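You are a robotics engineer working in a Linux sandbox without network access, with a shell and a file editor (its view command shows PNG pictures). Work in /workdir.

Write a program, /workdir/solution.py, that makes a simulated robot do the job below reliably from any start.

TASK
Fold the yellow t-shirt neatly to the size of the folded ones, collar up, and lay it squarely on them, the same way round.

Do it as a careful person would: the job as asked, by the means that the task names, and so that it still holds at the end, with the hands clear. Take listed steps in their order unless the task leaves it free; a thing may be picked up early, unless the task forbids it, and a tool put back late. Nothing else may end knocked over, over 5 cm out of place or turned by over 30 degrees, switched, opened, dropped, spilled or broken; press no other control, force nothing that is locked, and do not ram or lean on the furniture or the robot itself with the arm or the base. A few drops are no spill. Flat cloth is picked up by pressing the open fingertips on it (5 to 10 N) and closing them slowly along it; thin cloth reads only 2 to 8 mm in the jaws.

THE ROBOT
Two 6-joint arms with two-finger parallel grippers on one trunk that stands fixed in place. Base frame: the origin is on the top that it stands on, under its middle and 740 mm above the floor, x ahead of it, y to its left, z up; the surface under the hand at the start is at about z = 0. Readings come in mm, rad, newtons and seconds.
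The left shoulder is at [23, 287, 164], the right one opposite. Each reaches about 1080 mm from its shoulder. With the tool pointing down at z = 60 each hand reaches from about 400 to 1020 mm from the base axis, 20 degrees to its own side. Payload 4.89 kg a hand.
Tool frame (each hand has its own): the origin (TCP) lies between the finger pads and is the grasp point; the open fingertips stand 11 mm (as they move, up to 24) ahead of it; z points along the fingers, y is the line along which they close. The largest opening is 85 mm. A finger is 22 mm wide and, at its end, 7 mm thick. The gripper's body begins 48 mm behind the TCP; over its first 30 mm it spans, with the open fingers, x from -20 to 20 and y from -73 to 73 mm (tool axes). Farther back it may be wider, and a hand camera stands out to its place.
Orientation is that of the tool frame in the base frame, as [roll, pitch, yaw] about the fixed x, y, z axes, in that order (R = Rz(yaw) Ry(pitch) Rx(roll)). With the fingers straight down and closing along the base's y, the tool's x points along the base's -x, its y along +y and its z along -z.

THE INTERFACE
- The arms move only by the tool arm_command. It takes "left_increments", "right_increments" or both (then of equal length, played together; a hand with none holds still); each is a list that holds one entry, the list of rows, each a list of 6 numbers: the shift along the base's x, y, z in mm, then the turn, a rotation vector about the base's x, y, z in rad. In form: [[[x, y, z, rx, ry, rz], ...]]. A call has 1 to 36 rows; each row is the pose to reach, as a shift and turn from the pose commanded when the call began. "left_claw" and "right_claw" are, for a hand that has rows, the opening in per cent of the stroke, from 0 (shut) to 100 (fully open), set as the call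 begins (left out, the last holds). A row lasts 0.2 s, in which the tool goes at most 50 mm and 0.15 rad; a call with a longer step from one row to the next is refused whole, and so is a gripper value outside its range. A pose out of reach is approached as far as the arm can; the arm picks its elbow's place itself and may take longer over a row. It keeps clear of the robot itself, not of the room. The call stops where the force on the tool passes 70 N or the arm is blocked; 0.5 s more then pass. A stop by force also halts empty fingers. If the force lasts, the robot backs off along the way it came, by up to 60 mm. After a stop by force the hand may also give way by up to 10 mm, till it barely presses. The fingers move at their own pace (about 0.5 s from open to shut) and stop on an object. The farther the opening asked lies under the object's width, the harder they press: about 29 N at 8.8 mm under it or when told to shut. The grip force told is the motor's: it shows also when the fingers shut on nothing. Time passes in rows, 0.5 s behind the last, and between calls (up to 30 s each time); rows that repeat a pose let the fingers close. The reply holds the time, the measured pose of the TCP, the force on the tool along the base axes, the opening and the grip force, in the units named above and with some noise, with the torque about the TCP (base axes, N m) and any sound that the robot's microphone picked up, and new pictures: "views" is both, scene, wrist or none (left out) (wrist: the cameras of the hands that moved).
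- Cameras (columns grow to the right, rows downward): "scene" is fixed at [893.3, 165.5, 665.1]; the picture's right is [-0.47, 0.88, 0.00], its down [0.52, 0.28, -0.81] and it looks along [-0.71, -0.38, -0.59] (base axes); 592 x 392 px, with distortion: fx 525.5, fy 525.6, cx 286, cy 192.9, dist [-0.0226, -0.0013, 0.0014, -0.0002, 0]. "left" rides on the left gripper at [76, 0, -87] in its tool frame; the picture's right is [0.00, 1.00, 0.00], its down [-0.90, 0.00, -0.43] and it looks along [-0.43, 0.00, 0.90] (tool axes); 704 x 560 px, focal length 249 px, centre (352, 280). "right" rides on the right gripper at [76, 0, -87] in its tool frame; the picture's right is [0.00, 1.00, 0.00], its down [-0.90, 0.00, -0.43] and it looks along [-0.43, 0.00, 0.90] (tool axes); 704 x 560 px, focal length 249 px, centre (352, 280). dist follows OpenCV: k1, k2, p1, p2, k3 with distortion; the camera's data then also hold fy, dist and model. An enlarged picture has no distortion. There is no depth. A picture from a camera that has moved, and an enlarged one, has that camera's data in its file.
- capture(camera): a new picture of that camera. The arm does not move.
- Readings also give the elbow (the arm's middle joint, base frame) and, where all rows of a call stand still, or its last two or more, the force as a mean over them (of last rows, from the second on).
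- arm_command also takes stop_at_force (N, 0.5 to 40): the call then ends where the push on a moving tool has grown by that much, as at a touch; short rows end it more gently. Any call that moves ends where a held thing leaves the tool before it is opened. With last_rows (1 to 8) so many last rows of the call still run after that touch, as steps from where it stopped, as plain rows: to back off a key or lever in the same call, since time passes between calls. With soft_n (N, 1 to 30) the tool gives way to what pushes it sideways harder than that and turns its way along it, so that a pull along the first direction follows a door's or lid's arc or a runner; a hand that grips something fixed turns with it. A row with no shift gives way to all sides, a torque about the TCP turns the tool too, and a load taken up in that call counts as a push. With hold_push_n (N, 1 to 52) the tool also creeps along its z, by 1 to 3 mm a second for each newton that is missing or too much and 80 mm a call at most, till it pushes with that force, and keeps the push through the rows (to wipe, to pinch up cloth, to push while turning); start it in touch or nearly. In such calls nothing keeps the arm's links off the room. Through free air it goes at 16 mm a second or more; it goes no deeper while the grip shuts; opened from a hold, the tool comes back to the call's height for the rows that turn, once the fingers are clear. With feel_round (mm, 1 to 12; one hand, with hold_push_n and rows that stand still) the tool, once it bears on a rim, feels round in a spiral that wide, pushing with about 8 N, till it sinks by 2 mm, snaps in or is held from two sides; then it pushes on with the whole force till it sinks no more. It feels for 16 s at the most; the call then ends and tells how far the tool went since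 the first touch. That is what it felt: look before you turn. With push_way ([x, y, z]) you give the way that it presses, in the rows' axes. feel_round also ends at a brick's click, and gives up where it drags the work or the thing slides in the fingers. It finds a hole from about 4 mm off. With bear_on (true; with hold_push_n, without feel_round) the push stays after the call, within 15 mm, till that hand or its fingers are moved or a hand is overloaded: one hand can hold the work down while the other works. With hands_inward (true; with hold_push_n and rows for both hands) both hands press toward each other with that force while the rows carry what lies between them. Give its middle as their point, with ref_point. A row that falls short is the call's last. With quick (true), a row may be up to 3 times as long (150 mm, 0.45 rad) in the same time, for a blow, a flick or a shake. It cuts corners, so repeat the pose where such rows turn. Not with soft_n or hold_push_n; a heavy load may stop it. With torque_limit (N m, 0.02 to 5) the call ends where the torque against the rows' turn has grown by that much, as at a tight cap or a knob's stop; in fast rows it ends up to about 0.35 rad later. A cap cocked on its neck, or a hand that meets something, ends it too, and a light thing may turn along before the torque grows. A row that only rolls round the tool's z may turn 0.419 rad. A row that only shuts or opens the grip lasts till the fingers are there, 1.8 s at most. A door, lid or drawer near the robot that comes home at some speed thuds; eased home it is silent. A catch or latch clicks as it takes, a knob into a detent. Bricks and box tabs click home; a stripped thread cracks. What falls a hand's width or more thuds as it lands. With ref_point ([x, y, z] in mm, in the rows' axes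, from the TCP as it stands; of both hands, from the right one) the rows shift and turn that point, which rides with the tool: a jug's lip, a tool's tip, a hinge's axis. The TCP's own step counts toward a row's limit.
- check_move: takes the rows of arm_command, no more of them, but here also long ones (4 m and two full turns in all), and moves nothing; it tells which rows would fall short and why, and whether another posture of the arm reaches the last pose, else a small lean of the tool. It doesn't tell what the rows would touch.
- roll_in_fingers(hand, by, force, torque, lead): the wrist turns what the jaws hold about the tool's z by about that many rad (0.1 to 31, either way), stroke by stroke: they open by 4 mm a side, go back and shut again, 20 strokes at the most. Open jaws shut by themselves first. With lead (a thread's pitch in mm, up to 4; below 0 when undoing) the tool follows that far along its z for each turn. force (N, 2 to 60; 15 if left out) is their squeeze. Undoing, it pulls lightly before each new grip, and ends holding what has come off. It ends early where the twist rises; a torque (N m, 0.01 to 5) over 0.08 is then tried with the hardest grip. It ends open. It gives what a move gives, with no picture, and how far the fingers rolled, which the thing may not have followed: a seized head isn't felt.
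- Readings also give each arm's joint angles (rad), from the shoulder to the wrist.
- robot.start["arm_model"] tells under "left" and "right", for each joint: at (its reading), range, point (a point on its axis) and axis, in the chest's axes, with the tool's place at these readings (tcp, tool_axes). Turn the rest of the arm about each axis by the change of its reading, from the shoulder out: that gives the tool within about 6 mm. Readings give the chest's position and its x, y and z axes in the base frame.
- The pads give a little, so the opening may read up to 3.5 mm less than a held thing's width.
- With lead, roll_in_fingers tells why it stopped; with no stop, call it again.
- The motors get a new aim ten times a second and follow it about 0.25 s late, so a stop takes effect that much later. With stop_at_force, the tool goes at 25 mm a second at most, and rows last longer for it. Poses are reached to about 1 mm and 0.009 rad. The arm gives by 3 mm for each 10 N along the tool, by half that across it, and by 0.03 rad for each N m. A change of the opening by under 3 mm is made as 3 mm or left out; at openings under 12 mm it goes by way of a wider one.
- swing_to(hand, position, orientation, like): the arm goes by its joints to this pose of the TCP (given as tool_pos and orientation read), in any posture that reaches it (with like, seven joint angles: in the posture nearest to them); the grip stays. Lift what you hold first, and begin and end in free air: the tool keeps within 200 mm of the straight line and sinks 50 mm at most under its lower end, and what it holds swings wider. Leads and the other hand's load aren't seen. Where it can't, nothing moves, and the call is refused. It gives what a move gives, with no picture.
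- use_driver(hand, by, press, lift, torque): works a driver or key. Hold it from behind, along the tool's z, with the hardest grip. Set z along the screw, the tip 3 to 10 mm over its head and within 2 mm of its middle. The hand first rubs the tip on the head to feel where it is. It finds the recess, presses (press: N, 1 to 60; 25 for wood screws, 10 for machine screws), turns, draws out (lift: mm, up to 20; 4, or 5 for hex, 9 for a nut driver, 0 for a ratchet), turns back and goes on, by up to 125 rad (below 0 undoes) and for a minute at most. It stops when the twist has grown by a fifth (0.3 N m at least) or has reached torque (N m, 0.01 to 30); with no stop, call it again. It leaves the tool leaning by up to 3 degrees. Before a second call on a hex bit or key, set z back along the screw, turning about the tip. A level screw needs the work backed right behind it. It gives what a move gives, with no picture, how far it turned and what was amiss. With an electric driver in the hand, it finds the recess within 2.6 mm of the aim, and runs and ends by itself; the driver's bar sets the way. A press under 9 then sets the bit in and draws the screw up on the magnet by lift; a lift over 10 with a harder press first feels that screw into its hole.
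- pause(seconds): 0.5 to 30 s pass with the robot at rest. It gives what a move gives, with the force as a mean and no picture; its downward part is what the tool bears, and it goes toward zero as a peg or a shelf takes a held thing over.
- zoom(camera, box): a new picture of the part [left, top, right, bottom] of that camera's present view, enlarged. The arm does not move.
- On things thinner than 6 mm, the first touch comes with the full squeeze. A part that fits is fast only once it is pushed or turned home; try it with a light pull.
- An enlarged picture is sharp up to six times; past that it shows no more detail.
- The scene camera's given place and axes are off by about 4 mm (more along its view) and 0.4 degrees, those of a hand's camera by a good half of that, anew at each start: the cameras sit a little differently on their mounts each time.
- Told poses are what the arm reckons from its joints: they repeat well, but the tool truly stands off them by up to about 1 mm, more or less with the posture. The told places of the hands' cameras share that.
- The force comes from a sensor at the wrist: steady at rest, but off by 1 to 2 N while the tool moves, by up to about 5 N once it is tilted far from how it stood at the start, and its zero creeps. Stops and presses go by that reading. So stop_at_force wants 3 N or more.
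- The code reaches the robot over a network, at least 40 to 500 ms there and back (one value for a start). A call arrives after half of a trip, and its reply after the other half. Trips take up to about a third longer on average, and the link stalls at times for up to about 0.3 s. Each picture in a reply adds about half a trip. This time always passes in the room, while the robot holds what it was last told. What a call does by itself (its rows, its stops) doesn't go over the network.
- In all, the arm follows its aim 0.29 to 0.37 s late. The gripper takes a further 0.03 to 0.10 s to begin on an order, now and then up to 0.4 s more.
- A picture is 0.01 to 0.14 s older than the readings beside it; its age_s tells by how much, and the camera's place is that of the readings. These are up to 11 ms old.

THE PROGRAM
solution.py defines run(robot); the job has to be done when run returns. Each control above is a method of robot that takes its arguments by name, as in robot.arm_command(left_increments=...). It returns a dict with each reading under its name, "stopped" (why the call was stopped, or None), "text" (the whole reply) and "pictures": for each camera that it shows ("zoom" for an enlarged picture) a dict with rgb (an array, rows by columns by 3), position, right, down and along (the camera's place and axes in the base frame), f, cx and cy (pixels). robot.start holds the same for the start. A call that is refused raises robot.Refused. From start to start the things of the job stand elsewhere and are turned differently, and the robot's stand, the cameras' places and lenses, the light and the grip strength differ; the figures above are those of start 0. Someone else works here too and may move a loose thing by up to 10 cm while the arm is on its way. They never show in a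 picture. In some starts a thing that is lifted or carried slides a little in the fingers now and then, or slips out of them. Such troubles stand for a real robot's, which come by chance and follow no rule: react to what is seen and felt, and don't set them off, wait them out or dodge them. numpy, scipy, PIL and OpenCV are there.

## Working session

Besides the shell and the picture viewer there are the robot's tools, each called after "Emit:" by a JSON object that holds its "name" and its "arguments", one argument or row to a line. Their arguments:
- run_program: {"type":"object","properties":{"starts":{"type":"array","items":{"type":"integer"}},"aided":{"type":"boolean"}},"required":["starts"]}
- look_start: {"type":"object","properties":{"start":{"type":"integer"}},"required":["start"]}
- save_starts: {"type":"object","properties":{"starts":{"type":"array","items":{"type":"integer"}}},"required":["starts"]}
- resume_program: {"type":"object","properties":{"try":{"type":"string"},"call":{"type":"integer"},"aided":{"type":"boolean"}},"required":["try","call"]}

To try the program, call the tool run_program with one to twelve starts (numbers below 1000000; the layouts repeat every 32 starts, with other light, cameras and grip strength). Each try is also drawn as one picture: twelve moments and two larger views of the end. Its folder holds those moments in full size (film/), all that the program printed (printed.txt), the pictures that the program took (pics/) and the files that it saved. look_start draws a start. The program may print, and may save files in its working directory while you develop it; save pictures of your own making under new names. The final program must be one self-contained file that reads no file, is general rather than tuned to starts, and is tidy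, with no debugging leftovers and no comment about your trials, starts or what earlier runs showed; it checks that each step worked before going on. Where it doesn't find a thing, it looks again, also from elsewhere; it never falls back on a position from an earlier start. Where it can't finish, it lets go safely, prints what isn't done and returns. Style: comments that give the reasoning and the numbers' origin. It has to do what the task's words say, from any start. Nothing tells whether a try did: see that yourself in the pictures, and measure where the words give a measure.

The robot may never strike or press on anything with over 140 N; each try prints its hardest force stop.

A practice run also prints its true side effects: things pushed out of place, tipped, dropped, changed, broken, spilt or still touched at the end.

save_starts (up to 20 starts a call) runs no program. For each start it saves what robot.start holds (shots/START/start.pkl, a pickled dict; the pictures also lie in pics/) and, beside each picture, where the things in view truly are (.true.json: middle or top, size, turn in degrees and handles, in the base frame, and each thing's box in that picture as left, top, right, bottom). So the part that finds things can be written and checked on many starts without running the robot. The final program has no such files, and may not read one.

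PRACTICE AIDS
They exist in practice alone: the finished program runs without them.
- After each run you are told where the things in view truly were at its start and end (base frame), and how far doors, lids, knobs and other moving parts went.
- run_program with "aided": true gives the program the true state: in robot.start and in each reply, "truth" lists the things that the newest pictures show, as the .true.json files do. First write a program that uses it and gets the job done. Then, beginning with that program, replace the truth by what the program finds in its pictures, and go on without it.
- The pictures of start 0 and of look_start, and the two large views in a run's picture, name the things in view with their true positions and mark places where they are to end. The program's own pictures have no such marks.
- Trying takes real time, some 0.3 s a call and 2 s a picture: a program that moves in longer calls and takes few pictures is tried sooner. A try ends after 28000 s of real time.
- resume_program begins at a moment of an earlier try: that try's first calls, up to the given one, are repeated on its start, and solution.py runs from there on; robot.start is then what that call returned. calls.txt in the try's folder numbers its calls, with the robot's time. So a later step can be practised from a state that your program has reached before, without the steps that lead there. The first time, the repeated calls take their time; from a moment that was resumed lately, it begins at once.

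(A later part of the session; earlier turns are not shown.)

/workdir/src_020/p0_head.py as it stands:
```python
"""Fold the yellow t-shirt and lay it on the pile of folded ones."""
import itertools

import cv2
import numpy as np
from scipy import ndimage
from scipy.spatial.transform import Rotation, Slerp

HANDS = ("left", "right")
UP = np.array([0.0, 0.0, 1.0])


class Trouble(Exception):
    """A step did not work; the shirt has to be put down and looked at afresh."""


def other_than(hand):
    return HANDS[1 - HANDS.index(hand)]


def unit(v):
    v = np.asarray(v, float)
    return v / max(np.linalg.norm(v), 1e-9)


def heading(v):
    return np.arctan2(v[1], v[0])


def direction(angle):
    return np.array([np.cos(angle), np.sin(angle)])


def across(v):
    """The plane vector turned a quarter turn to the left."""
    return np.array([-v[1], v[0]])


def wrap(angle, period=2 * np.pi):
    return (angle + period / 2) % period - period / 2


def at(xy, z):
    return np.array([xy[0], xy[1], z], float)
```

```bash
cd /workdir; cat dev/build.py dev/dev2.py dev/tune.py dev/fake.py dev/all.sh dev/res.py dev/mont.py; grep -n "def finish_package" -A70 src_020/p4_job.py; ls runs | sed 's/_start.*//' | sort | uniq -c; ls shots
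```

```text
import sys,glob,pickle,os,numpy as np
parts=sorted(glob.glob('src/p*.py'))
dev='final' not in sys.argv
if dev: parts+=['dev/dev2.py','dev/tune.py']
src=''.join(open(p).read() for p in parts)
if dev:
    tp={int(os.path.basename(d)):np.round(pickle.load(open(d+'/start.pkl','rb'))['pictures']['scene']['position'],1).tolist() for d in glob.glob('shots/*')}
    src+=f'\nSCENES={tp}\n'
open('solution.py','w').write(src); compile(src,'solution.py','exec'); print('built',len(src.splitlines()),'lines')
# ---- development only
import time,json,sys
LOG=open('log.txt','a')
def log(*a):
    print(*a,file=LOG,flush=True)
def note(tag,**k):
    f=lambda v: np.round(v).astype(int).tolist() if isinstance(v,np.ndarray) else round(float(v),1) if isinstance(v,(float,np.floating)) else v
    log('@',tag,' '.join(f'{a}={f(b)}' for a,b in k.items()),f'cpu={time.process_time()-CPU0:.0f}')
CPU0=time.process_time()
class Spy:
    def __init__(s,robot):
        s._r=robot; s.start=robot.start; s.Refused=robot.Refused; s.n=0; s.t0=time.time()
    def __getattr__(s,name):
        f=getattr(s._r,name)
        def call(**a):
            t=time.time(); r=f(**a); s.n+=1
            hs=[h for h in HANDS if h+'_increments' in a]
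            n=len(a[hs[0]+'_increments'][0]) if hs else 0
            ex={k.replace('left_',''):(round(v) if isinstance(v,float) else v) for k,v in a.items() if 'increments' not in k and k not in('box','right_claw')}
            log(f"  #{s.n} {name[:4]} {n}r {ex} real {time.time()-t:.0f}/{time.time()-s.t0:.0f} t {r.get('time_s')}",*[f"| {h[0]} {np.round(r[h+'_tool_pos']).astype(int).tolist()} F{np.round(r[h+'_force']).astype(int).tolist()} o{r[h+'_opening']}" for h in hs],(r.get('stopped') or '')[:130])
            if r.get('pictures') and r.get('truth'): log('   TRUTH',s.n,json.dumps([t for t in r['truth'] if 'blue' not in t['name']]))
            return r
        return call
_bp=Hands.best_plan
def _best_plan(self,options,together=()):
    p=_bp(self,options,together)
    if sys._getframe(1).f_code.co_name=='lay_out': pass
    elif p: note('plan',gap=p.gap,cost=p.cost,yaw=np.degrees([[w[p.given[3]].yaw,w[-1].yaw] for w in p.ways.values()]),end=np.array([w[-1].tip for w in p.ways.values()]),lean=np.degrees([w[-1].lean for w in p.ways.values()]))
    else: note('noplan')
    return p
Hands.best_plan=_best_plan
_mv=Hands.move
def _move(self,ways,*a,**k):
    try: return _mv(self,ways,*a,**k)
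    except Trouble:
        f=lambda p:(np.round(p.tip).astype(int).tolist(),round(np.degrees(p.yaw)),None if p.lean is None or isinstance(p.lean,str) else np.degrees(p.lean).round().astype(int).tolist())
        log('@ noroom',round(self.plan(ways).gap),{h:f(self.pose(h)) for h in HANDS},'->',{h:[f(p) for p in w[-2:]] for h,w in ways.items()}); raise
Hands.move=_move
_run=run
def run(robot):
    import traceback
    p=robot.start['pictures'].get('scene')
    k=None
    if p is not None:
        k=min(SCENES,key=lambda k:np.linalg.norm(np.subtract(SCENES[k],p['position'])))
        if np.linalg.norm(np.subtract(SCENES[k],p['position']))<1: TUNE.update(VARS.get(k,{}))
    log('variant',k,TUNE)
    try: _run(Spy(robot))
    except Exception as e:
        log(traceback.format_exc()); print('EXC',repr(e)[:100])
TUNE=dict(spreads=4,misfit=7,side_lean=15,shoulder=195,droop=80,grip=(61,36,44),hem=56,over=50,short=18,hem_at=36,end_lean=30,widths=(168,152),speed=30,landings=3,gain=1,views='both',push=6)
VARS={7:dict(widths=(172,136)),22:dict(widths=(172,136),grip=(60,40,52)),9:dict(widths=(176,130),grip=(62,40,52)),29:dict(widths=(166,166),grip=(58,40,52)),
19:dict(grip=(58,42,56),droop=0),31:dict(widths=(172,150),grip=(56,44,56)),18:dict(widths=(166,140),droop=0)}
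# kinematic stand-in with a cartoon cloth: checks reach, call forms and program flow
import sys,os,time; sys.path.insert(0,'/workdir/dev')
import numpy as np,cv2
from scipy.spatial.transform import Rotation as R
import layouts as LY
from util import project,load
EXTRA={12:(np.array([229,-243.]),np.radians(-10)),4:(np.array([300,330.]),np.pi)}
def rot(a): return np.array([[np.cos(a),-np.sin(a)],[np.sin(a),np.cos(a)]])
HEAP=np.load('/workdir/tmp/heap.npy')
OP1=np.array([[-215,-12],[215,-12],[225,60],[150,130],[95,215],[140,235],[125,335],[20,310],[-60,268],[-75,272],[-85,252],[-105,228],[-128,212],[-150,208],[-152,192],[-205,120],[-228,30]],float)
class Fake:
    class Refused(Exception): pass
    def __init__(s,k,g):
        s.k=k; s.g=g; s.start=LY.start(k); s.r=dict(s.start); s.r['pictures']={}; s.room=LY.room(k); s.mingap=99
        t=LY.things(k)['yellow t-shirt']; C=np.array(t['corners'])[:,:2]; oc=np.array(t['own_corners'])[:,:2]
        i,j=max(((i,j) for i in range(4) for j in range(4)),key=lambda ij:np.linalg.norm(C[ij[0]]-C[ij[1]]))
        A,B=sorted([C[i],C[j]],key=lambda p:np.linalg.norm(oc[2:]-p,axis=1).min()); s.A=A; s.B=B; s.ab=None
        g['relief']=lambda pics,mask: 40.-30*(np.linalg.norm(g['GRID'][mask]-B,axis=1)<70)
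        s.poly=g['Frame'](A,g['heading'](B-A)).place(HEAP); s.state='heap'; s.z=4; s.print=None
        pc,pa=LY.pile(k) or EXTRA[k%32]; s.T=g['Frame'](pc-109*g['direction'](pa+np.pi),pa+np.pi); s.held=None
    def tip(s,h):
        return np.array(s.r[h+'_tool_pos'])+24*R.from_euler('xyz',s.r[h+'_orientation']).as_matrix()[:,2]
    def arm_command(s,**a):
        r=dict(s.r); g=s.g; F=g['Frame']; hs=[h for h in('left','right') if h+'_increments' in a]
        assert len({len(a[h+'_increments'][0]) for h in hs})==1
        for h in hs:
            rows=np.array(a[h+'_increments'][0]); assert 1<=len(rows)<=36
            assert np.linalg.norm(np.diff(np.r_[[[0]*6],rows][:,:3],axis=0),axis=1).max()<=50
            Q=R.from_rotvec(np.r_[[[0]*3],rows[:,3:]]); assert (Q[1:]*Q[:-1].inv()).magnitude().max()<=.15
            j=list(r[h+'_joint angles']); m=1 if h=='right' else -1; yaw=m*(j[0]-j[-1])
            for A in (Q*R.from_euler('xyz',r[h+'_orientation'])).as_matrix():
                pv=np.cross([0,0,-1],A[:,2]); y=R.from_rotvec(-g['unit'](pv)*np.arctan2(np.linalg.norm(pv),-A[2,2])).apply(A[:,1]); yaw+=g['wrap'](g['heading'](y)-np.pi/2-yaw)
            j[-1]=j[0]-m*yaw; r[h+'_joint angles']=j
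            r[h+'_tool_pos']=(r[h+'_tool_pos']+rows[-1,:3]).tolist(); r[h+'_orientation']=(Q[-1]*R.from_euler('xyz',r[h+'_orientation'])).as_euler('xyz').tolist()
            if h+'_claw' in a: r[h+'_opening']=max(a[h+'_claw']*.85,2.3)
        r['time_s']=round(r['time_s']+.2*len(rows)+.8,1); r['stopped']=None; s.r=r
        c=a.get(hs[0]+'_claw')
        if c==0: s.held={h:s.tip(h)[:2] for h in hs}
        elif c and s.held: s.drop({h:s.tip(h)[:2] for h in s.held}); s.held=None
        return r
    def drop(s,now):
        g=s.g; F=g['Frame']; a=np.array(list(s.held.values())); b=np.array(list(now.values())); P=g['PATTERN']*(1,425/405)
        if s.T.local(b.mean(0))[1]>-20 and abs(s.T.local(b.mean(0))[0])<30 and s.state in('folding',):
            s.strip=s.poly; s.poly=s.T.place([[-92,10],[92,10],[92,220],[-92,220]]); s.z=56; s.state='pile'; return
        if s.state=='pile':
            if s.T.local(b.mean(0))[1]>-20 and abs(s.T.local(b.mean(0))[0])<30: return
            s.poly=s.strip; s.z=8; s.state='folding'; return
        if s.state=='heap':
            s.ab=max(np.linalg.norm(a-P_,axis=1).min() for P_ in (s.A,s.B))<45
            i=np.linalg.norm(a-s.A,axis=1).argmin(); d=g['heading'](b[1-i]-b[i])
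            s.poly=b.mean(0)+OP1[:,:1]*g['direction'](d)+OP1[:,1:]*g['direction'](d-np.pi/2); s.state='op1'
            s.F=F(b.mean(0)-127*g['direction'](d)+244*g['direction'](d-np.pi/2),d+np.radians(42))
            Q=s.F.place(P); n=g['direction'](d-np.pi/2); t=(Q-b.mean(0))@n; s.poly=Q-np.minimum(t+12,0)[:,None]*n
            Q=s.F.place(g['spaced'](P,4)[0]); t=(Q-b.mean(0))@n; s.poly=Q-np.minimum(t+12,0)[:,None]*n
        elif s.state=='op1' or abs(s.F.local(a.mean(0))[0])<30 and s.state=='flat':
            i=s.F.local(a)[:,0].argmax(); ang=g['heading'](b[i]-b[1-i])-np.pi/2
            s.F=F(b.mean(0)-75*g['direction'](ang),ang); s.poly=s.F.place(g['spaced'](P,4)[0]); s.state='flat'
        else:
            L=s.F.local(s.poly); p,q=s.F.local(a.mean(0)),s.F.local(b.mean(0)); m=(p+q)/2; s.state='folding'
            if abs(p[0]-q[0])>abs(p[1]-q[1]): L[:,0]=np.minimum(L[:,0],m[0]-7) if p[0]>q[0] else np.maximum(L[:,0],m[0]+7)
            elif p[1]>q[1]: L[:,1]=np.minimum(L[:,1],m[1]-8)
            else: L[:,1]=np.maximum(L[:,1],m[1]+8)
            s.poly=s.F.place(L)
    def pic(s,h,box=None):
        ax=R.from_euler('xyz',s.r[h+'_orientation']).as_matrix()
        c=dict(position=s.r[h+'_tool_pos']+ax@[76,0,-87],right=ax@[0,1,0],down=ax@[-.9024,0,-.4309],along=ax@[-.4309,0,.9024],f=249.,cx=352.,cy=280.); W,H=704,560
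        if box:
            z=704/(box[2]-box[0]); c.update(f=249*z,cx=(352-box[0])*z,cy=(280-box[1])*z); H=int((box[3]-box[1])*z)
        im=np.full((H,W,3),(90,85,80),np.uint8)
        def fill(P,z,col):
            P=np.concatenate([np.linspace(a,b,30) for a,b in zip(P,np.roll(P,-1,0))]) if len(P)==4 else P
            uv=project(c,np.c_[P,np.full(len(P),z)]); uv=uv[np.isfinite(uv).all(1)]
            cv2.fillPoly(im,[np.round(np.clip(uv,-2e4,2e4)*16).astype(np.int32)],col,cv2.LINE_AA,4)
        t=np.clip(s.room['table'],(-150,-1200),(2000,1200))
        for e,col in((8,(40,30,20)),(0,(170,168,155))): fill(np.array([[t[0,0],t[0,1]-e],[t[1,0]+e,t[0,1]-e],[t[1,0]+e,t[1,1]+e],[t[0,0],t[1,1]+e]]),0,col)
        fill(s.T.place([[-89,22],[-51,0],[-30,12],[30,12],[51,0],[89,22],[89,216],[-89,216]]),32,(10,100,110)); fill(s.poly,s.z,(180,150,25))
        c['rgb']=im; return c
    def pause(s,seconds): return s.r
    def zoom(s,camera,box): return dict(pictures={'zoom':s.pic(camera,box)})
    def capture(s,camera): return dict(pictures={camera:s.pic(camera)})
if __name__=='__main__':
    src=open('/workdir/solution.py').read(); tune={}
    args=[a for a in sys.argv[1:] if '=' not in a]
    for a in sys.argv[1:]:
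        if '=' in a: tune.update(eval('dict('+a+')'))
    for k in args:
        d=f'/workdir/tmp/f{k}'; os.makedirs(d,exist_ok=True); os.chdir(d)
        if os.path.exists('log.txt'): os.remove('log.txt')
        g={}; exec(compile(src,'solution.py','exec'),g); g.get('TUNE',{}).update(tune); t=time.time(); f=Fake(int(k),g); import io,contextlib
        with contextlib.redirect_stdout(io.StringIO()): g['run'](f)
        L=open('log.txt').read().splitlines() if os.path.exists('log.txt') else []
        print(k,'AB' if f.ab else '--',f'{time.time()-t:.0f}s sim {f.r["time_s"]:.0f}',[l.split('angle=')[1].split('.')[0] for l in L if l.startswith('@ spread')][1:],'cost',' '.join(l.split('cost=')[1].split()[0] if 'cost=' in l else 'X' for l in L if l.startswith(('@ lay','@ plan','@ noplan'))),[l[:60] for l in L[-9:] if l.startswith(('@ result','@ trouble'))] or L[-1:],flush=True)
cd /workdir; export OMP_NUM_THREADS=1 OPENBLAS_NUM_THREADS=1
(python3 dev/fake.py $(seq 0 2 31) "$@" > tmp/all0.txt 2>&1 & python3 dev/fake.py $(seq 1 2 31) "$@" > tmp/all1.txt 2>&1; wait); cat tmp/all0.txt tmp/all1.txt | sort -n | cut -c1-190
import sys,re; sys.path.insert(0,'dev')
from util import *
exec(open('src/p0_head.py').read()+open('src/p2_see.py').read())
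ims=[];lab=[]
for key in sys.argv[1:]:
    run,k=key.split(':'); d=f'runs/{run}_start{k}'; l=[l for l in open(d+'/log.txt') if l.startswith('@ room')][0]
    pc=np.array(eval(l.split('pile=')[1].split(' angle')[0]),float); a=np.radians(float(l.split('angle=')[1].split()[0])); F=Frame(pc,a)
    rgb,seen=top_view(load(sorted(glob.glob(d+'/pics/*zoom.png'))[-1]),56); m=largest(yellow(rgb)&seen); sh=Shape(m,rgb)
    L=F.local(sh.outline); print(key,np.round(np.r_[L.min(0)+(92,111),L.max(0)-(92,111)]))
    U,V=np.meshgrid(np.arange(-160,160,1.45),np.arange(-160,160,1.45)); P=F.place(np.stack([U,V],-1))
    im=np.stack([sample(rgb[...,c],P) for c in range(3)],-1); im=np.clip(im*220/np.percentile(im,97),0,255).astype(np.uint8)
    cv2.polylines(im,[((L+160)/1.45).round().astype(np.int32)],True,(255,0,255),1); ims.append(im); lab.append(key)
sheet(ims,6,'tmp/a.png',labels=lab)
# usage: mont.py RUN starts first:last [width] ; zooms of the shirt by number among the 'look' zooms
import sys; sys.path.insert(0,'dev')
from util import *
exec(open('src/p0_head.py').read()+open('src/p2_see.py').read())
def tile(p,half=280,z=4,res=1.5):
    c=load(p); rgb,seen=top_view(c,z); m=largest(yellow(rgb)&seen)
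    if m.sum()<500: return None
    P=GRID[m]; ce=(P.min(0)+P.max(0))/2
    g=190/max(np.percentile(rgb[m][:,0],90),1)
    return np.clip(ortho(c,ce[0]-half,ce[0]+half,ce[1]-half,ce[1]+half,res=res,z=z)*g,0,255).astype(np.uint8)
def zooms(run,k): return sorted(glob.glob(f'runs/{run}_start{k}/pics/*zoom.png'))
if __name__=='__main__':
    run=sys.argv[1]; ks=sys.argv[2].split(','); idx=[int(i) for i in sys.argv[3].split(',')]; ims=[];lab=[]
    o=dict(w=260,half=280,z=4,cols=len(idx)); o.update({a.split('=')[0]:int(a.split('=')[1]) for a in sys.argv[4:]})
    for k in ks:
        ps=zooms(run,k)
        for i in idx:
            t=tile(ps[i],o['half'],o['z'],min(1.5,2*o['half']/o['w'])) if -len(ps)<=i<len(ps) else None
            ims.append(t if t is not None else np.zeros((9,9,3),np.uint8)); lab.append(f'{k}:{i}')
    sheet(ims,o['cols'],'tmp/a.png',w=o['w'],labels=lab)
393:    def finish_package(self, shape, frame, length):
394-        pile, X = self.room.pile, TUNE["finish"] == "X"
395-        fold = TUNE["fold"]
396-        if X:
397-            us = shape.ends(frame, v=length - 25)[::-1] + (-18, 18)
398-            spots = [(u, shape.ends(frame, u=u)[1] - 11) for u in us]
399-            tracks = [folding(Grip(frame.place((u, v)), frame.angle, 25), frame.place((np.sign(u) * 74, 2 * fold - v)), 24, 35) for u, v in spots]
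400-        else:
401-            tracks = [folding(Grip(frame.place((u, 28)), frame.angle, 25), frame.place((u, 2 * fold - 28)), 24, 35) for u in (75, -75)]
402-        plan = self.hands.best_plan(sharing(tracks))
403-        if not plan or not self.pinch(plan, 32, thick=True):
404-            raise Trouble("the strip cannot be taken")
405-        self.follow(plan.part(3), step=32)
406-        sign = 1 if X else -1
407-        self.let_go(HANDS, sweep=-sign * frame.down)
408-        self.spot = frame.place((0, fold - sign * 110))
409-        shape = self.find_shirt(15)
410-        note("package", v=np.array([shape.ends(frame, u=u) for u in (-70, 0, 70)]), u=shape.ends(frame, v=fold - sign * 110))
411-        u, inset, opening, tilt, push = TUNE["pack"]
412-        edge = np.mean([shape.ends(frame, u=s * u)[0 if X else 1] for s in (1, -1)])
413-        far = shape.ends(frame, u=0)[1 if X else 0]
414-        grips = [Grip(frame.place((s * u, edge + sign * inset)), frame.angle, 40, 0, lean_to(-sign * frame.down, tilt)) for s in (1, -1)]
415-        hang, start = abs(far - edge) - inset - 8, frame_of(grips)
416-        back, v, L = Frame(pile.frame.origin, pile.frame.angle + np.pi), 16 + inset, pile.length
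417-        wish = lean_to(back.down, TUNE["end_lean"])
418-        stations = [Station(start, sign * 40, 130, 2 * u), Station(start, sign * 90, hang + 85, 2 * u),
419-                    Station(back, -L, PILE_TOP + hang + 45, 2 * u), Station(back, 10 - L, PILE_TOP + hang, 2 * u),
420-                    Station(back, -v - 35, PILE_TOP + 45, 2 * u, wish), Station(back, -v - TUNE["short"], PILE_TOP + 24, 2 * u, wish)]
421-        plan = self.hands.best_plan(carrying(grips, stations), together=[5])
422-        if not plan or not self.pinch(plan, opening, thick=True, push=push):
423-            raise Trouble("the package cannot be taken")
424-        self.follow(plan.part(3, 5), step=40, views="both")
425-        self.follow(plan.part(6), step=30)
426-        self.let_go(HANDS, 34, sweep=-pile.frame.down)
427-        self.spot = pile.centre
428-
429-    def neat(self):
430-        pile = self.room.pile
431-        shape = self.find_shirt(PILE_TOP + 14)
432-        local = pile.frame.local(shape.outline)
433-        off = np.r_[local.min(0) - (-pile.width / 2, 0), local.max(0) - (pile.width / 2, pile.length)]
434-        note("result", off=off, fill=100 * shape.area / np.prod(np.ptp(local, axis=0)), print=shape.print_area)
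435-        return np.abs(off).max() < 20
436-
437-
438-def on_axis(shape, frame):
439-    """The frame turned so that it runs from the neck to the middle of the hem."""
440-    hem = np.mean([shape.ends(frame, v=v) for v in (320, 340, 360)])
441-    return Frame(frame.origin, frame.angle + np.arctan2(hem, 340))
442-
443-
444-def lies_flat(shape, frame):
445-    """Flat, the shirt covers 133 000 mm2, with both sleeves out and both hem corners in place."""
446-    if shape.area < 122000 or shape.ends(frame, u=0)[1] < 380:
447-        return False
448-    frame = on_axis(shape, frame)
449-    spots = [(side * u, v) for side in (1, -1) for u, v in ((185, 125), (120, 385))]
450-    return sample(shape.depth, frame.place(spots)).min() > 0
451-
452-
453-def run(robot):
454-    job = Job(robot)
455-    job.find_pile()
456-    note("room", table=job.room.table, pile=job.room.pile.centre, angle=np.degrees(job.room.pile.frame.angle), size=np.array([job.room.pile.width, job.room.pile.length]))
457-    job.choose_goals()
458-    note("goals", n=len(job.goals), best=np.array([[c * 100, np.degrees(f.angle), *f.place((0, 207))] for c, f in job.goals[:3]]))
459-    try:
460-        shape, job.strip = job.fold_sides(*job.spread())
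461-        job.find_pile()
462-        job.finish(shape, job.strip)
463-        job.neat()
      1 002
      1 004
      4 005
     12 006
     12 009
     12 010
      1 011
      3 012
     12 013
     12 014
     12 015
      2 016
     12 017
      8 018
      3 019
     12 020
     12 021
0
1
10
102
108
11
12
13
134
14
140
15
16
166
17
172
18
19
2
20
21
22
23
24
25
26
27
28
29
3
30
31
32
36
38
4
41
43
44
46
5
52
6
7
70
76
8
9
```

```bash
cd /workdir; ls -d runs/021* runs/020* runs/017* runs/018* runs/019*; python3 dev/res.py 021:0 021:1 021:7 021:9 021:13 021:18 021:19 021:22 021:29 021:31 020:13 017:15; for d in runs/017_* runs/020_* runs/018_* runs/019_* runs/015_*; do echo $d $(grep -o "'finish': '[A-Z]'" $d/log.txt | head -1) $(grep -h "^@ \(result\|package\|trouble\)" $d/log.txt | cut -c1-110 | tr '\n' ' '); done
```

```text
runs/017_start0
runs/017_start1
runs/017_start13
runs/017_start15
runs/017_start19
runs/017_start21
runs/017_start24
runs/017_start26
runs/017_start29
runs/017_start7
runs/017_start8
runs/017_start9
runs/018_start10
runs/018_start14
runs/018_start16
runs/018_start18
runs/018_start2
runs/018_start20
runs/018_start3
runs/018_start5
runs/019_start14
runs/019_start2
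runs/019_start5
runs/020_start0
runs/020_start1
runs/020_start12
runs/020_start13
runs/020_start19
runs/020_start21
runs/020_start24
runs/020_start26
runs/020_start29
runs/020_start31
runs/020_start6
runs/020_start9
runs/021_start0
runs/021_start1
runs/021_start13
runs/021_start18
runs/021_start19
runs/021_start22
runs/021_start24
runs/021_start29
runs/021_start31
runs/021_start6
runs/021_start7
runs/021_start9
021:0 [-22.   6.   7.  -1.]
021:1 [-7. 14. -4.  2.]
021:7 [-575. -213. -384.  -39.]
021:9 [-495. -182. -262.  -52.]
021:13 [-2. -6. 11. -3.]
021:18 [  2. -13.  21.   4.]
021:19 [ -8.  15.  11. -13.]
021:22 [-1. -7.  6. -6.]
021:29 [-18.  12.   2.   8.]
021:31 [-8.  3. -5. -3.]
020:13 [  8. -15.  14.  -9.]
017:15 [-460.  -99. -292.  -19.]
runs/017_start0 @ result off=[11, -15, 77, -11] fill=66.0 print=872.0 cpu=12 @ result off=[-23, 4, 28, 0] fill=76.0 print=768.0 cpu=17 @ result off=[-25, 34, 38, 53] fill=70.4 print=0.0 cpu=22
runs/017_start1 @ trouble why=a move went wrong: stopped in row 29 (left hand): the arm was blocked (arm near the other arm);
runs/017_start13 @ result off=[3, -17, 51, -5] fill=74.1 print=724.0 cpu=18 @ result off=[-26, 12, 36, 6] fill=83.3 print=3260.0 cpu=23 @ result off=[-25, 4, 48, -15] fill=74.3 print=512.0 cpu=32
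runs/017_start15 @ result off=[-8, -12, -1, -3] fill=79.5 print=788.0 cpu=10 @ trouble why=a side cannot be folded in cpu=14
runs/017_start19 @ result off=[-13, -13, 45, -4] fill=82.4 print=3212.0 cpu=11 @ result off=[-43, 10, 46, 2] fill=79.9 print=2960.0 cpu=15 @ trouble why=the shirt does not lie where it should cpu=19
runs/017_start21 @ trouble why=the shirt does not come to lie flat cpu=13
runs/017_start24 @ trouble why=the shirt does not come to lie flat cpu=16
runs/017_start26 @ result off=[-15, 1, 60, -22] fill=78.8 print=2356.0 cpu=11 @ trouble why=the shirt cannot be taken off the pile cpu=13
runs/017_start29 @ result off=[-37, 0, 30, -15] fill=85.0 print=2964.0 cpu=12 @ trouble why=a side cannot be folded in cpu=17
runs/017_start7 @ result off=[3, -9, 41, -10] fill=78.7 print=640.0 cpu=10 @ trouble why=the shirt cannot be taken off the pile cpu=11
runs/017_start8 @ trouble why=the shirt does not come to lie flat cpu=10
runs/017_start9 @ result off=[8, -15, 51, 3] fill=70.8 print=772.0 cpu=13 @ trouble why=the shirt does not lie where it should cpu=15
runs/020_start0 'finish': 'S' @ result off=[7, -3, 89, -6] fill=63.9 print=828.0 cpu=17
runs/020_start1 'finish': 'S' @ result off=[-39, -15, 44, -25] fill=81.4 print=744.0 cpu=18
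runs/020_start12 'finish': 'X' @ trouble why=a move went wrong: stopped in row 8 (left hand): the held thing left the tool; the commanded pos
runs/020_start13 'finish': 'S' @ result off=[9, -15, 15, -10] fill=78.7 print=784.0 cpu=17
runs/020_start19 'finish': 'S' @ result off=[21, -11, 29, -23] fill=79.7 print=796.0 cpu=17
runs/020_start21 'finish': 'S' @ result off=[9, -9, 45, -1] fill=83.2 print=3052.0 cpu=23
runs/020_start24 'finish': 'S' @ trouble why=the shirt does not come to lie flat cpu=33
runs/020_start26 'finish': 'S' @ result off=[-23, 2, 28, -20] fill=81.8 print=840.0 cpu=16
runs/020_start29 'finish': 'S' @ result off=[10, -10, 1, -3] fill=75.0 print=920.0 cpu=17
runs/020_start31 'finish': 'Y' @ package v=[[229, 438], [246, 429], [224, 435]] u=[-98, 90] cpu=16 @ result off=[-9, -9, 37, -4] fill=70.7 print=828.0 cpu=21
runs/020_start6 'finish': 'X' @ trouble why=the shirt does not come to lie flat cpu=18
runs/020_start9 'finish': 'X' @ package v=[[22, 226], [23, 229], [20, 229]] u=[-94, 98] cpu=19 @ result off=[1, -17, 81, -32] fill=68.9 print=792.0 cpu=23
runs/018_start10
runs/018_start14
runs/018_start16
runs/018_start18
runs/018_start2
runs/018_start20
runs/018_start3
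runs/018_start5
runs/019_start14
runs/019_start2
runs/019_start5
runs/015_start0 'finish': 'S' @ result off=[6, -13, 21, -29] fill=0.9 print=748.0 cpu=15
runs/015_start1 'finish': 'S' @ result off=[-2, -23, 5, -37] fill=0.8 print=824.0 cpu=27
runs/015_start13 'finish': 'S' @ result off=[1, -22, 30, -38] fill=0.8 print=824.0 cpu=17
runs/015_start15 'finish': 'X' @ package v=[20, 229] u=[-92, 86] cpu=18 @ result off=[-13, 8, 32, 14] fill=0.8 print=2820.0 cpu=19
runs/015_start19 'finish': 'S' @ result off=[2, -19, 31, -38] fill=0.8 print=796.0 cpu=16
runs/015_start22 'finish': 'Y' @ trouble why=a move went wrong: stopped in row 3 (left hand): the arm was blocked (upper arm on something out
runs/015_start24 'finish': 'S' @ trouble why=the shirt does not come to lie flat cpu=48
runs/015_start25 'finish': 'Y' @ trouble why=the strip cannot be taken cpu=12
runs/015_start29 'finish': 'Y' @ trouble why=a shirt cannot be seen whole cpu=14
runs/015_start4 'finish': 'X' @ package v=[21, 225] u=[-100, 83] cpu=15 @ result off=[-12, -45, 12, -42] fill=0.8 print=1836.0 cpu=16
runs/015_start7 'finish': 'S' @ result off=[-6, -23, -3, -38] fill=0.9 print=760.0 cpu=14
runs/015_start9 'finish': 'X' @ package v=[19, 237] u=[-90, 89] cpu=18 @ result off=[-1, 4, 24, 24] fill=0.9 print=2436.0 cpu=20
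```

View /workdir/tmp/a.png

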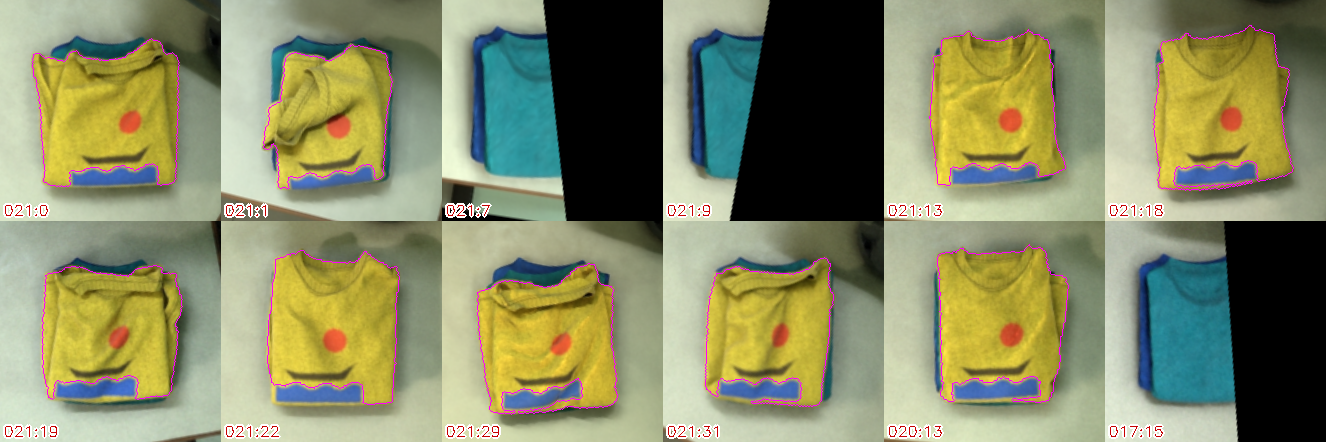

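```bash
cd /workdir; cp -r src src_021; head -1 runs/020_start9/log.txt runs/020_start31/log.txt runs/015_start9/log.txt runs/015_start15/log.txt | cut -c1-300; grep -h "^@ \(strip\|package\)" runs/020_start9/log.txt runs/015_start9/log.txt runs/015_start15/log.txt runs/015_start4/log.txt | cut -c1-200; sed -n '/@ package/,$p' runs/020_start9/log.txt | cut -c1-200 | head -30; python3 dev/mont.py 020 9,31 -4,-3,-1 w=330 half=260
```

```text
==> runs/020_start9/log.txt <==
variant 9 {'spreads': 5, 'misfit': 7, 'side_lean': 15, 'shoulder': 195, 'grip': (75, 28, 0, 32), 'hem': 56, 'over': 48, 'short': 5, 'end_lean': 30, 'widths': (184, 184), 'speed': 30, 'drag': 0, 'finish': 'X', 'fold': 233, 'pack': (72, 22, 52, 10, 12)}

==> runs/020_start31/log.txt <==
variant 31 {'spreads': 5, 'misfit': 7, 'side_lean': 15, 'shoulder': 195, 'grip': (75, 28, 0, 32), 'hem': 56, 'over': 48, 'short': 5, 'end_lean': 30, 'widths': (184, 184), 'speed': 30, 'drag': 0, 'finish': 'Y', 'fold': 215, 'pack': (72, 20, 50, 10, 10)}

==> runs/015_start9/log.txt <==
variant 9 {'spreads': 3, 'misfit': 4.6, 'side_lean': 35, 'finish': 'X', 'over': 10, 'short': 5, 't_inset': 18, 't_grip': (50, 16, 0, 70), 't_sweep': 0}

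==> runs/015_start15/log.txt <==
variant 15 {'spreads': 3, 'misfit': 4.6, 'side_lean': 0, 'finish': 'X', 'over': 10, 'short': 5, 't_inset': 18, 't_grip': (40, 14, 45, 76), 't_sweep': 1}
@ strip length=422.2 widths=[[-81, 99], [-83, 98], [-86, 102], [-89, 92]] cpu=17
@ package v=[[22, 226], [23, 229], [20, 229]] u=[-94, 98] cpu=19
@ strip length=422.0 widths=[[-83, 93], [-86, 89], [-89, 87], [-94, 79]] cpu=16
@ package v=[19, 237] u=[-90, 89] cpu=18
@ strip length=421.0 widths=[[-79, 88], [-85, 84], [-90, 85], [-103, 92]] cpu=15
@ package v=[20, 229] u=[-92, 86] cpu=18
@ strip length=418.6 widths=[[-92, 90], [-96, 86], [-100, 85], [-103, 84]] cpu=12
@ package v=[21, 225] u=[-100, 83] cpu=15
@ package v=[[22, 226], [23, 229], [20, 229]] u=[-94, 98] cpu=19
@ plan gap=14.2 cost=1.1 yaw=[[16, -65], [16, -65]] end=[[184, 312, 66], [245, 182, 66]] lean=[[16, 28], [28, -16]] cpu=20
  #60 arm_ 14r {'claw': 61} real 7/1566 t 168.9 | l [212, -66, 75] F[-1, 0, 0] o52.0 | r [357, -24, 75] F[-1, 1, 0] o52.8 
  #61 arm_ 8r {'stop_at_force': 5} real 20/1585 t 171.6 | l [213, -66, 29] F[0, 0, 1] o52.4 | r [357, -24, 29] F[-1, 0, 0] o52.8 
  #62 arm_ 3r {'hold_push_n': 13} real 32/1618 t 173.6 | l [214, -67, 25] F[-1, 2, 9] o53.2 | r [356, -24, 27] F[1, 5, 12] o52.8 
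  #63 arm_ 1r {'hold_push_n': 12, 'claw': 0} real 60/1678 t 176.5 | l [215, -68, 31] F[1, -3, 14] o8.8 | r [357, -25, 30] F[-1, -1, 14] o8.4 
  #64 arm_ 26r {'views': 'both'} real 74/1752 t 183.4 | l [357, 384, 278] F[1, -1, 0] o7.2 | r [416, 244, 277] F[-3, 0, -2] o6.8 
  #65 arm_ 13r {} real 79/1831 t 188.0 | l [196, 306, 87] F[2, 0, 1] o7.6 | r [239, 171, 87] F[0, 0, 1] o6.8 
  #66 arm_ 1r {'claw': 40} real 18/1850 t 189.2 | l [196, 305, 86] F[1, 0, 0] o34.4 | r [239, 171, 87] F[0, -1, 0] o34.0 
  #67 arm_ 3r {} real 19/1868 t 190.6 | l [171, 292, 90] F[1, 0, 0] o34.4 | r [211, 158, 92] F[0, -1, 0] o34.0 
  #68 arm_ 36r {'claw': 47} real 43/1914 t 200.9 | l [398, 318, 280] F[0, 1, 0] o40.4 | r [450, -340, 354] F[0, 0, 0] o40.0 
  #69 arm_ 14r {'claw': 47} real 5/1918 t 204.5 | l [343, 276, 523] F[0, 0, 0] o40.4 | r [450, -340, 354] F[0, 0, 0] o40.0 
  #70 zoom 0r {'camera': 'left'} real 1/1920 t None 
@ result off=[1, -17, 81, -32] fill=68.9 print=792.0 cpu=23
```

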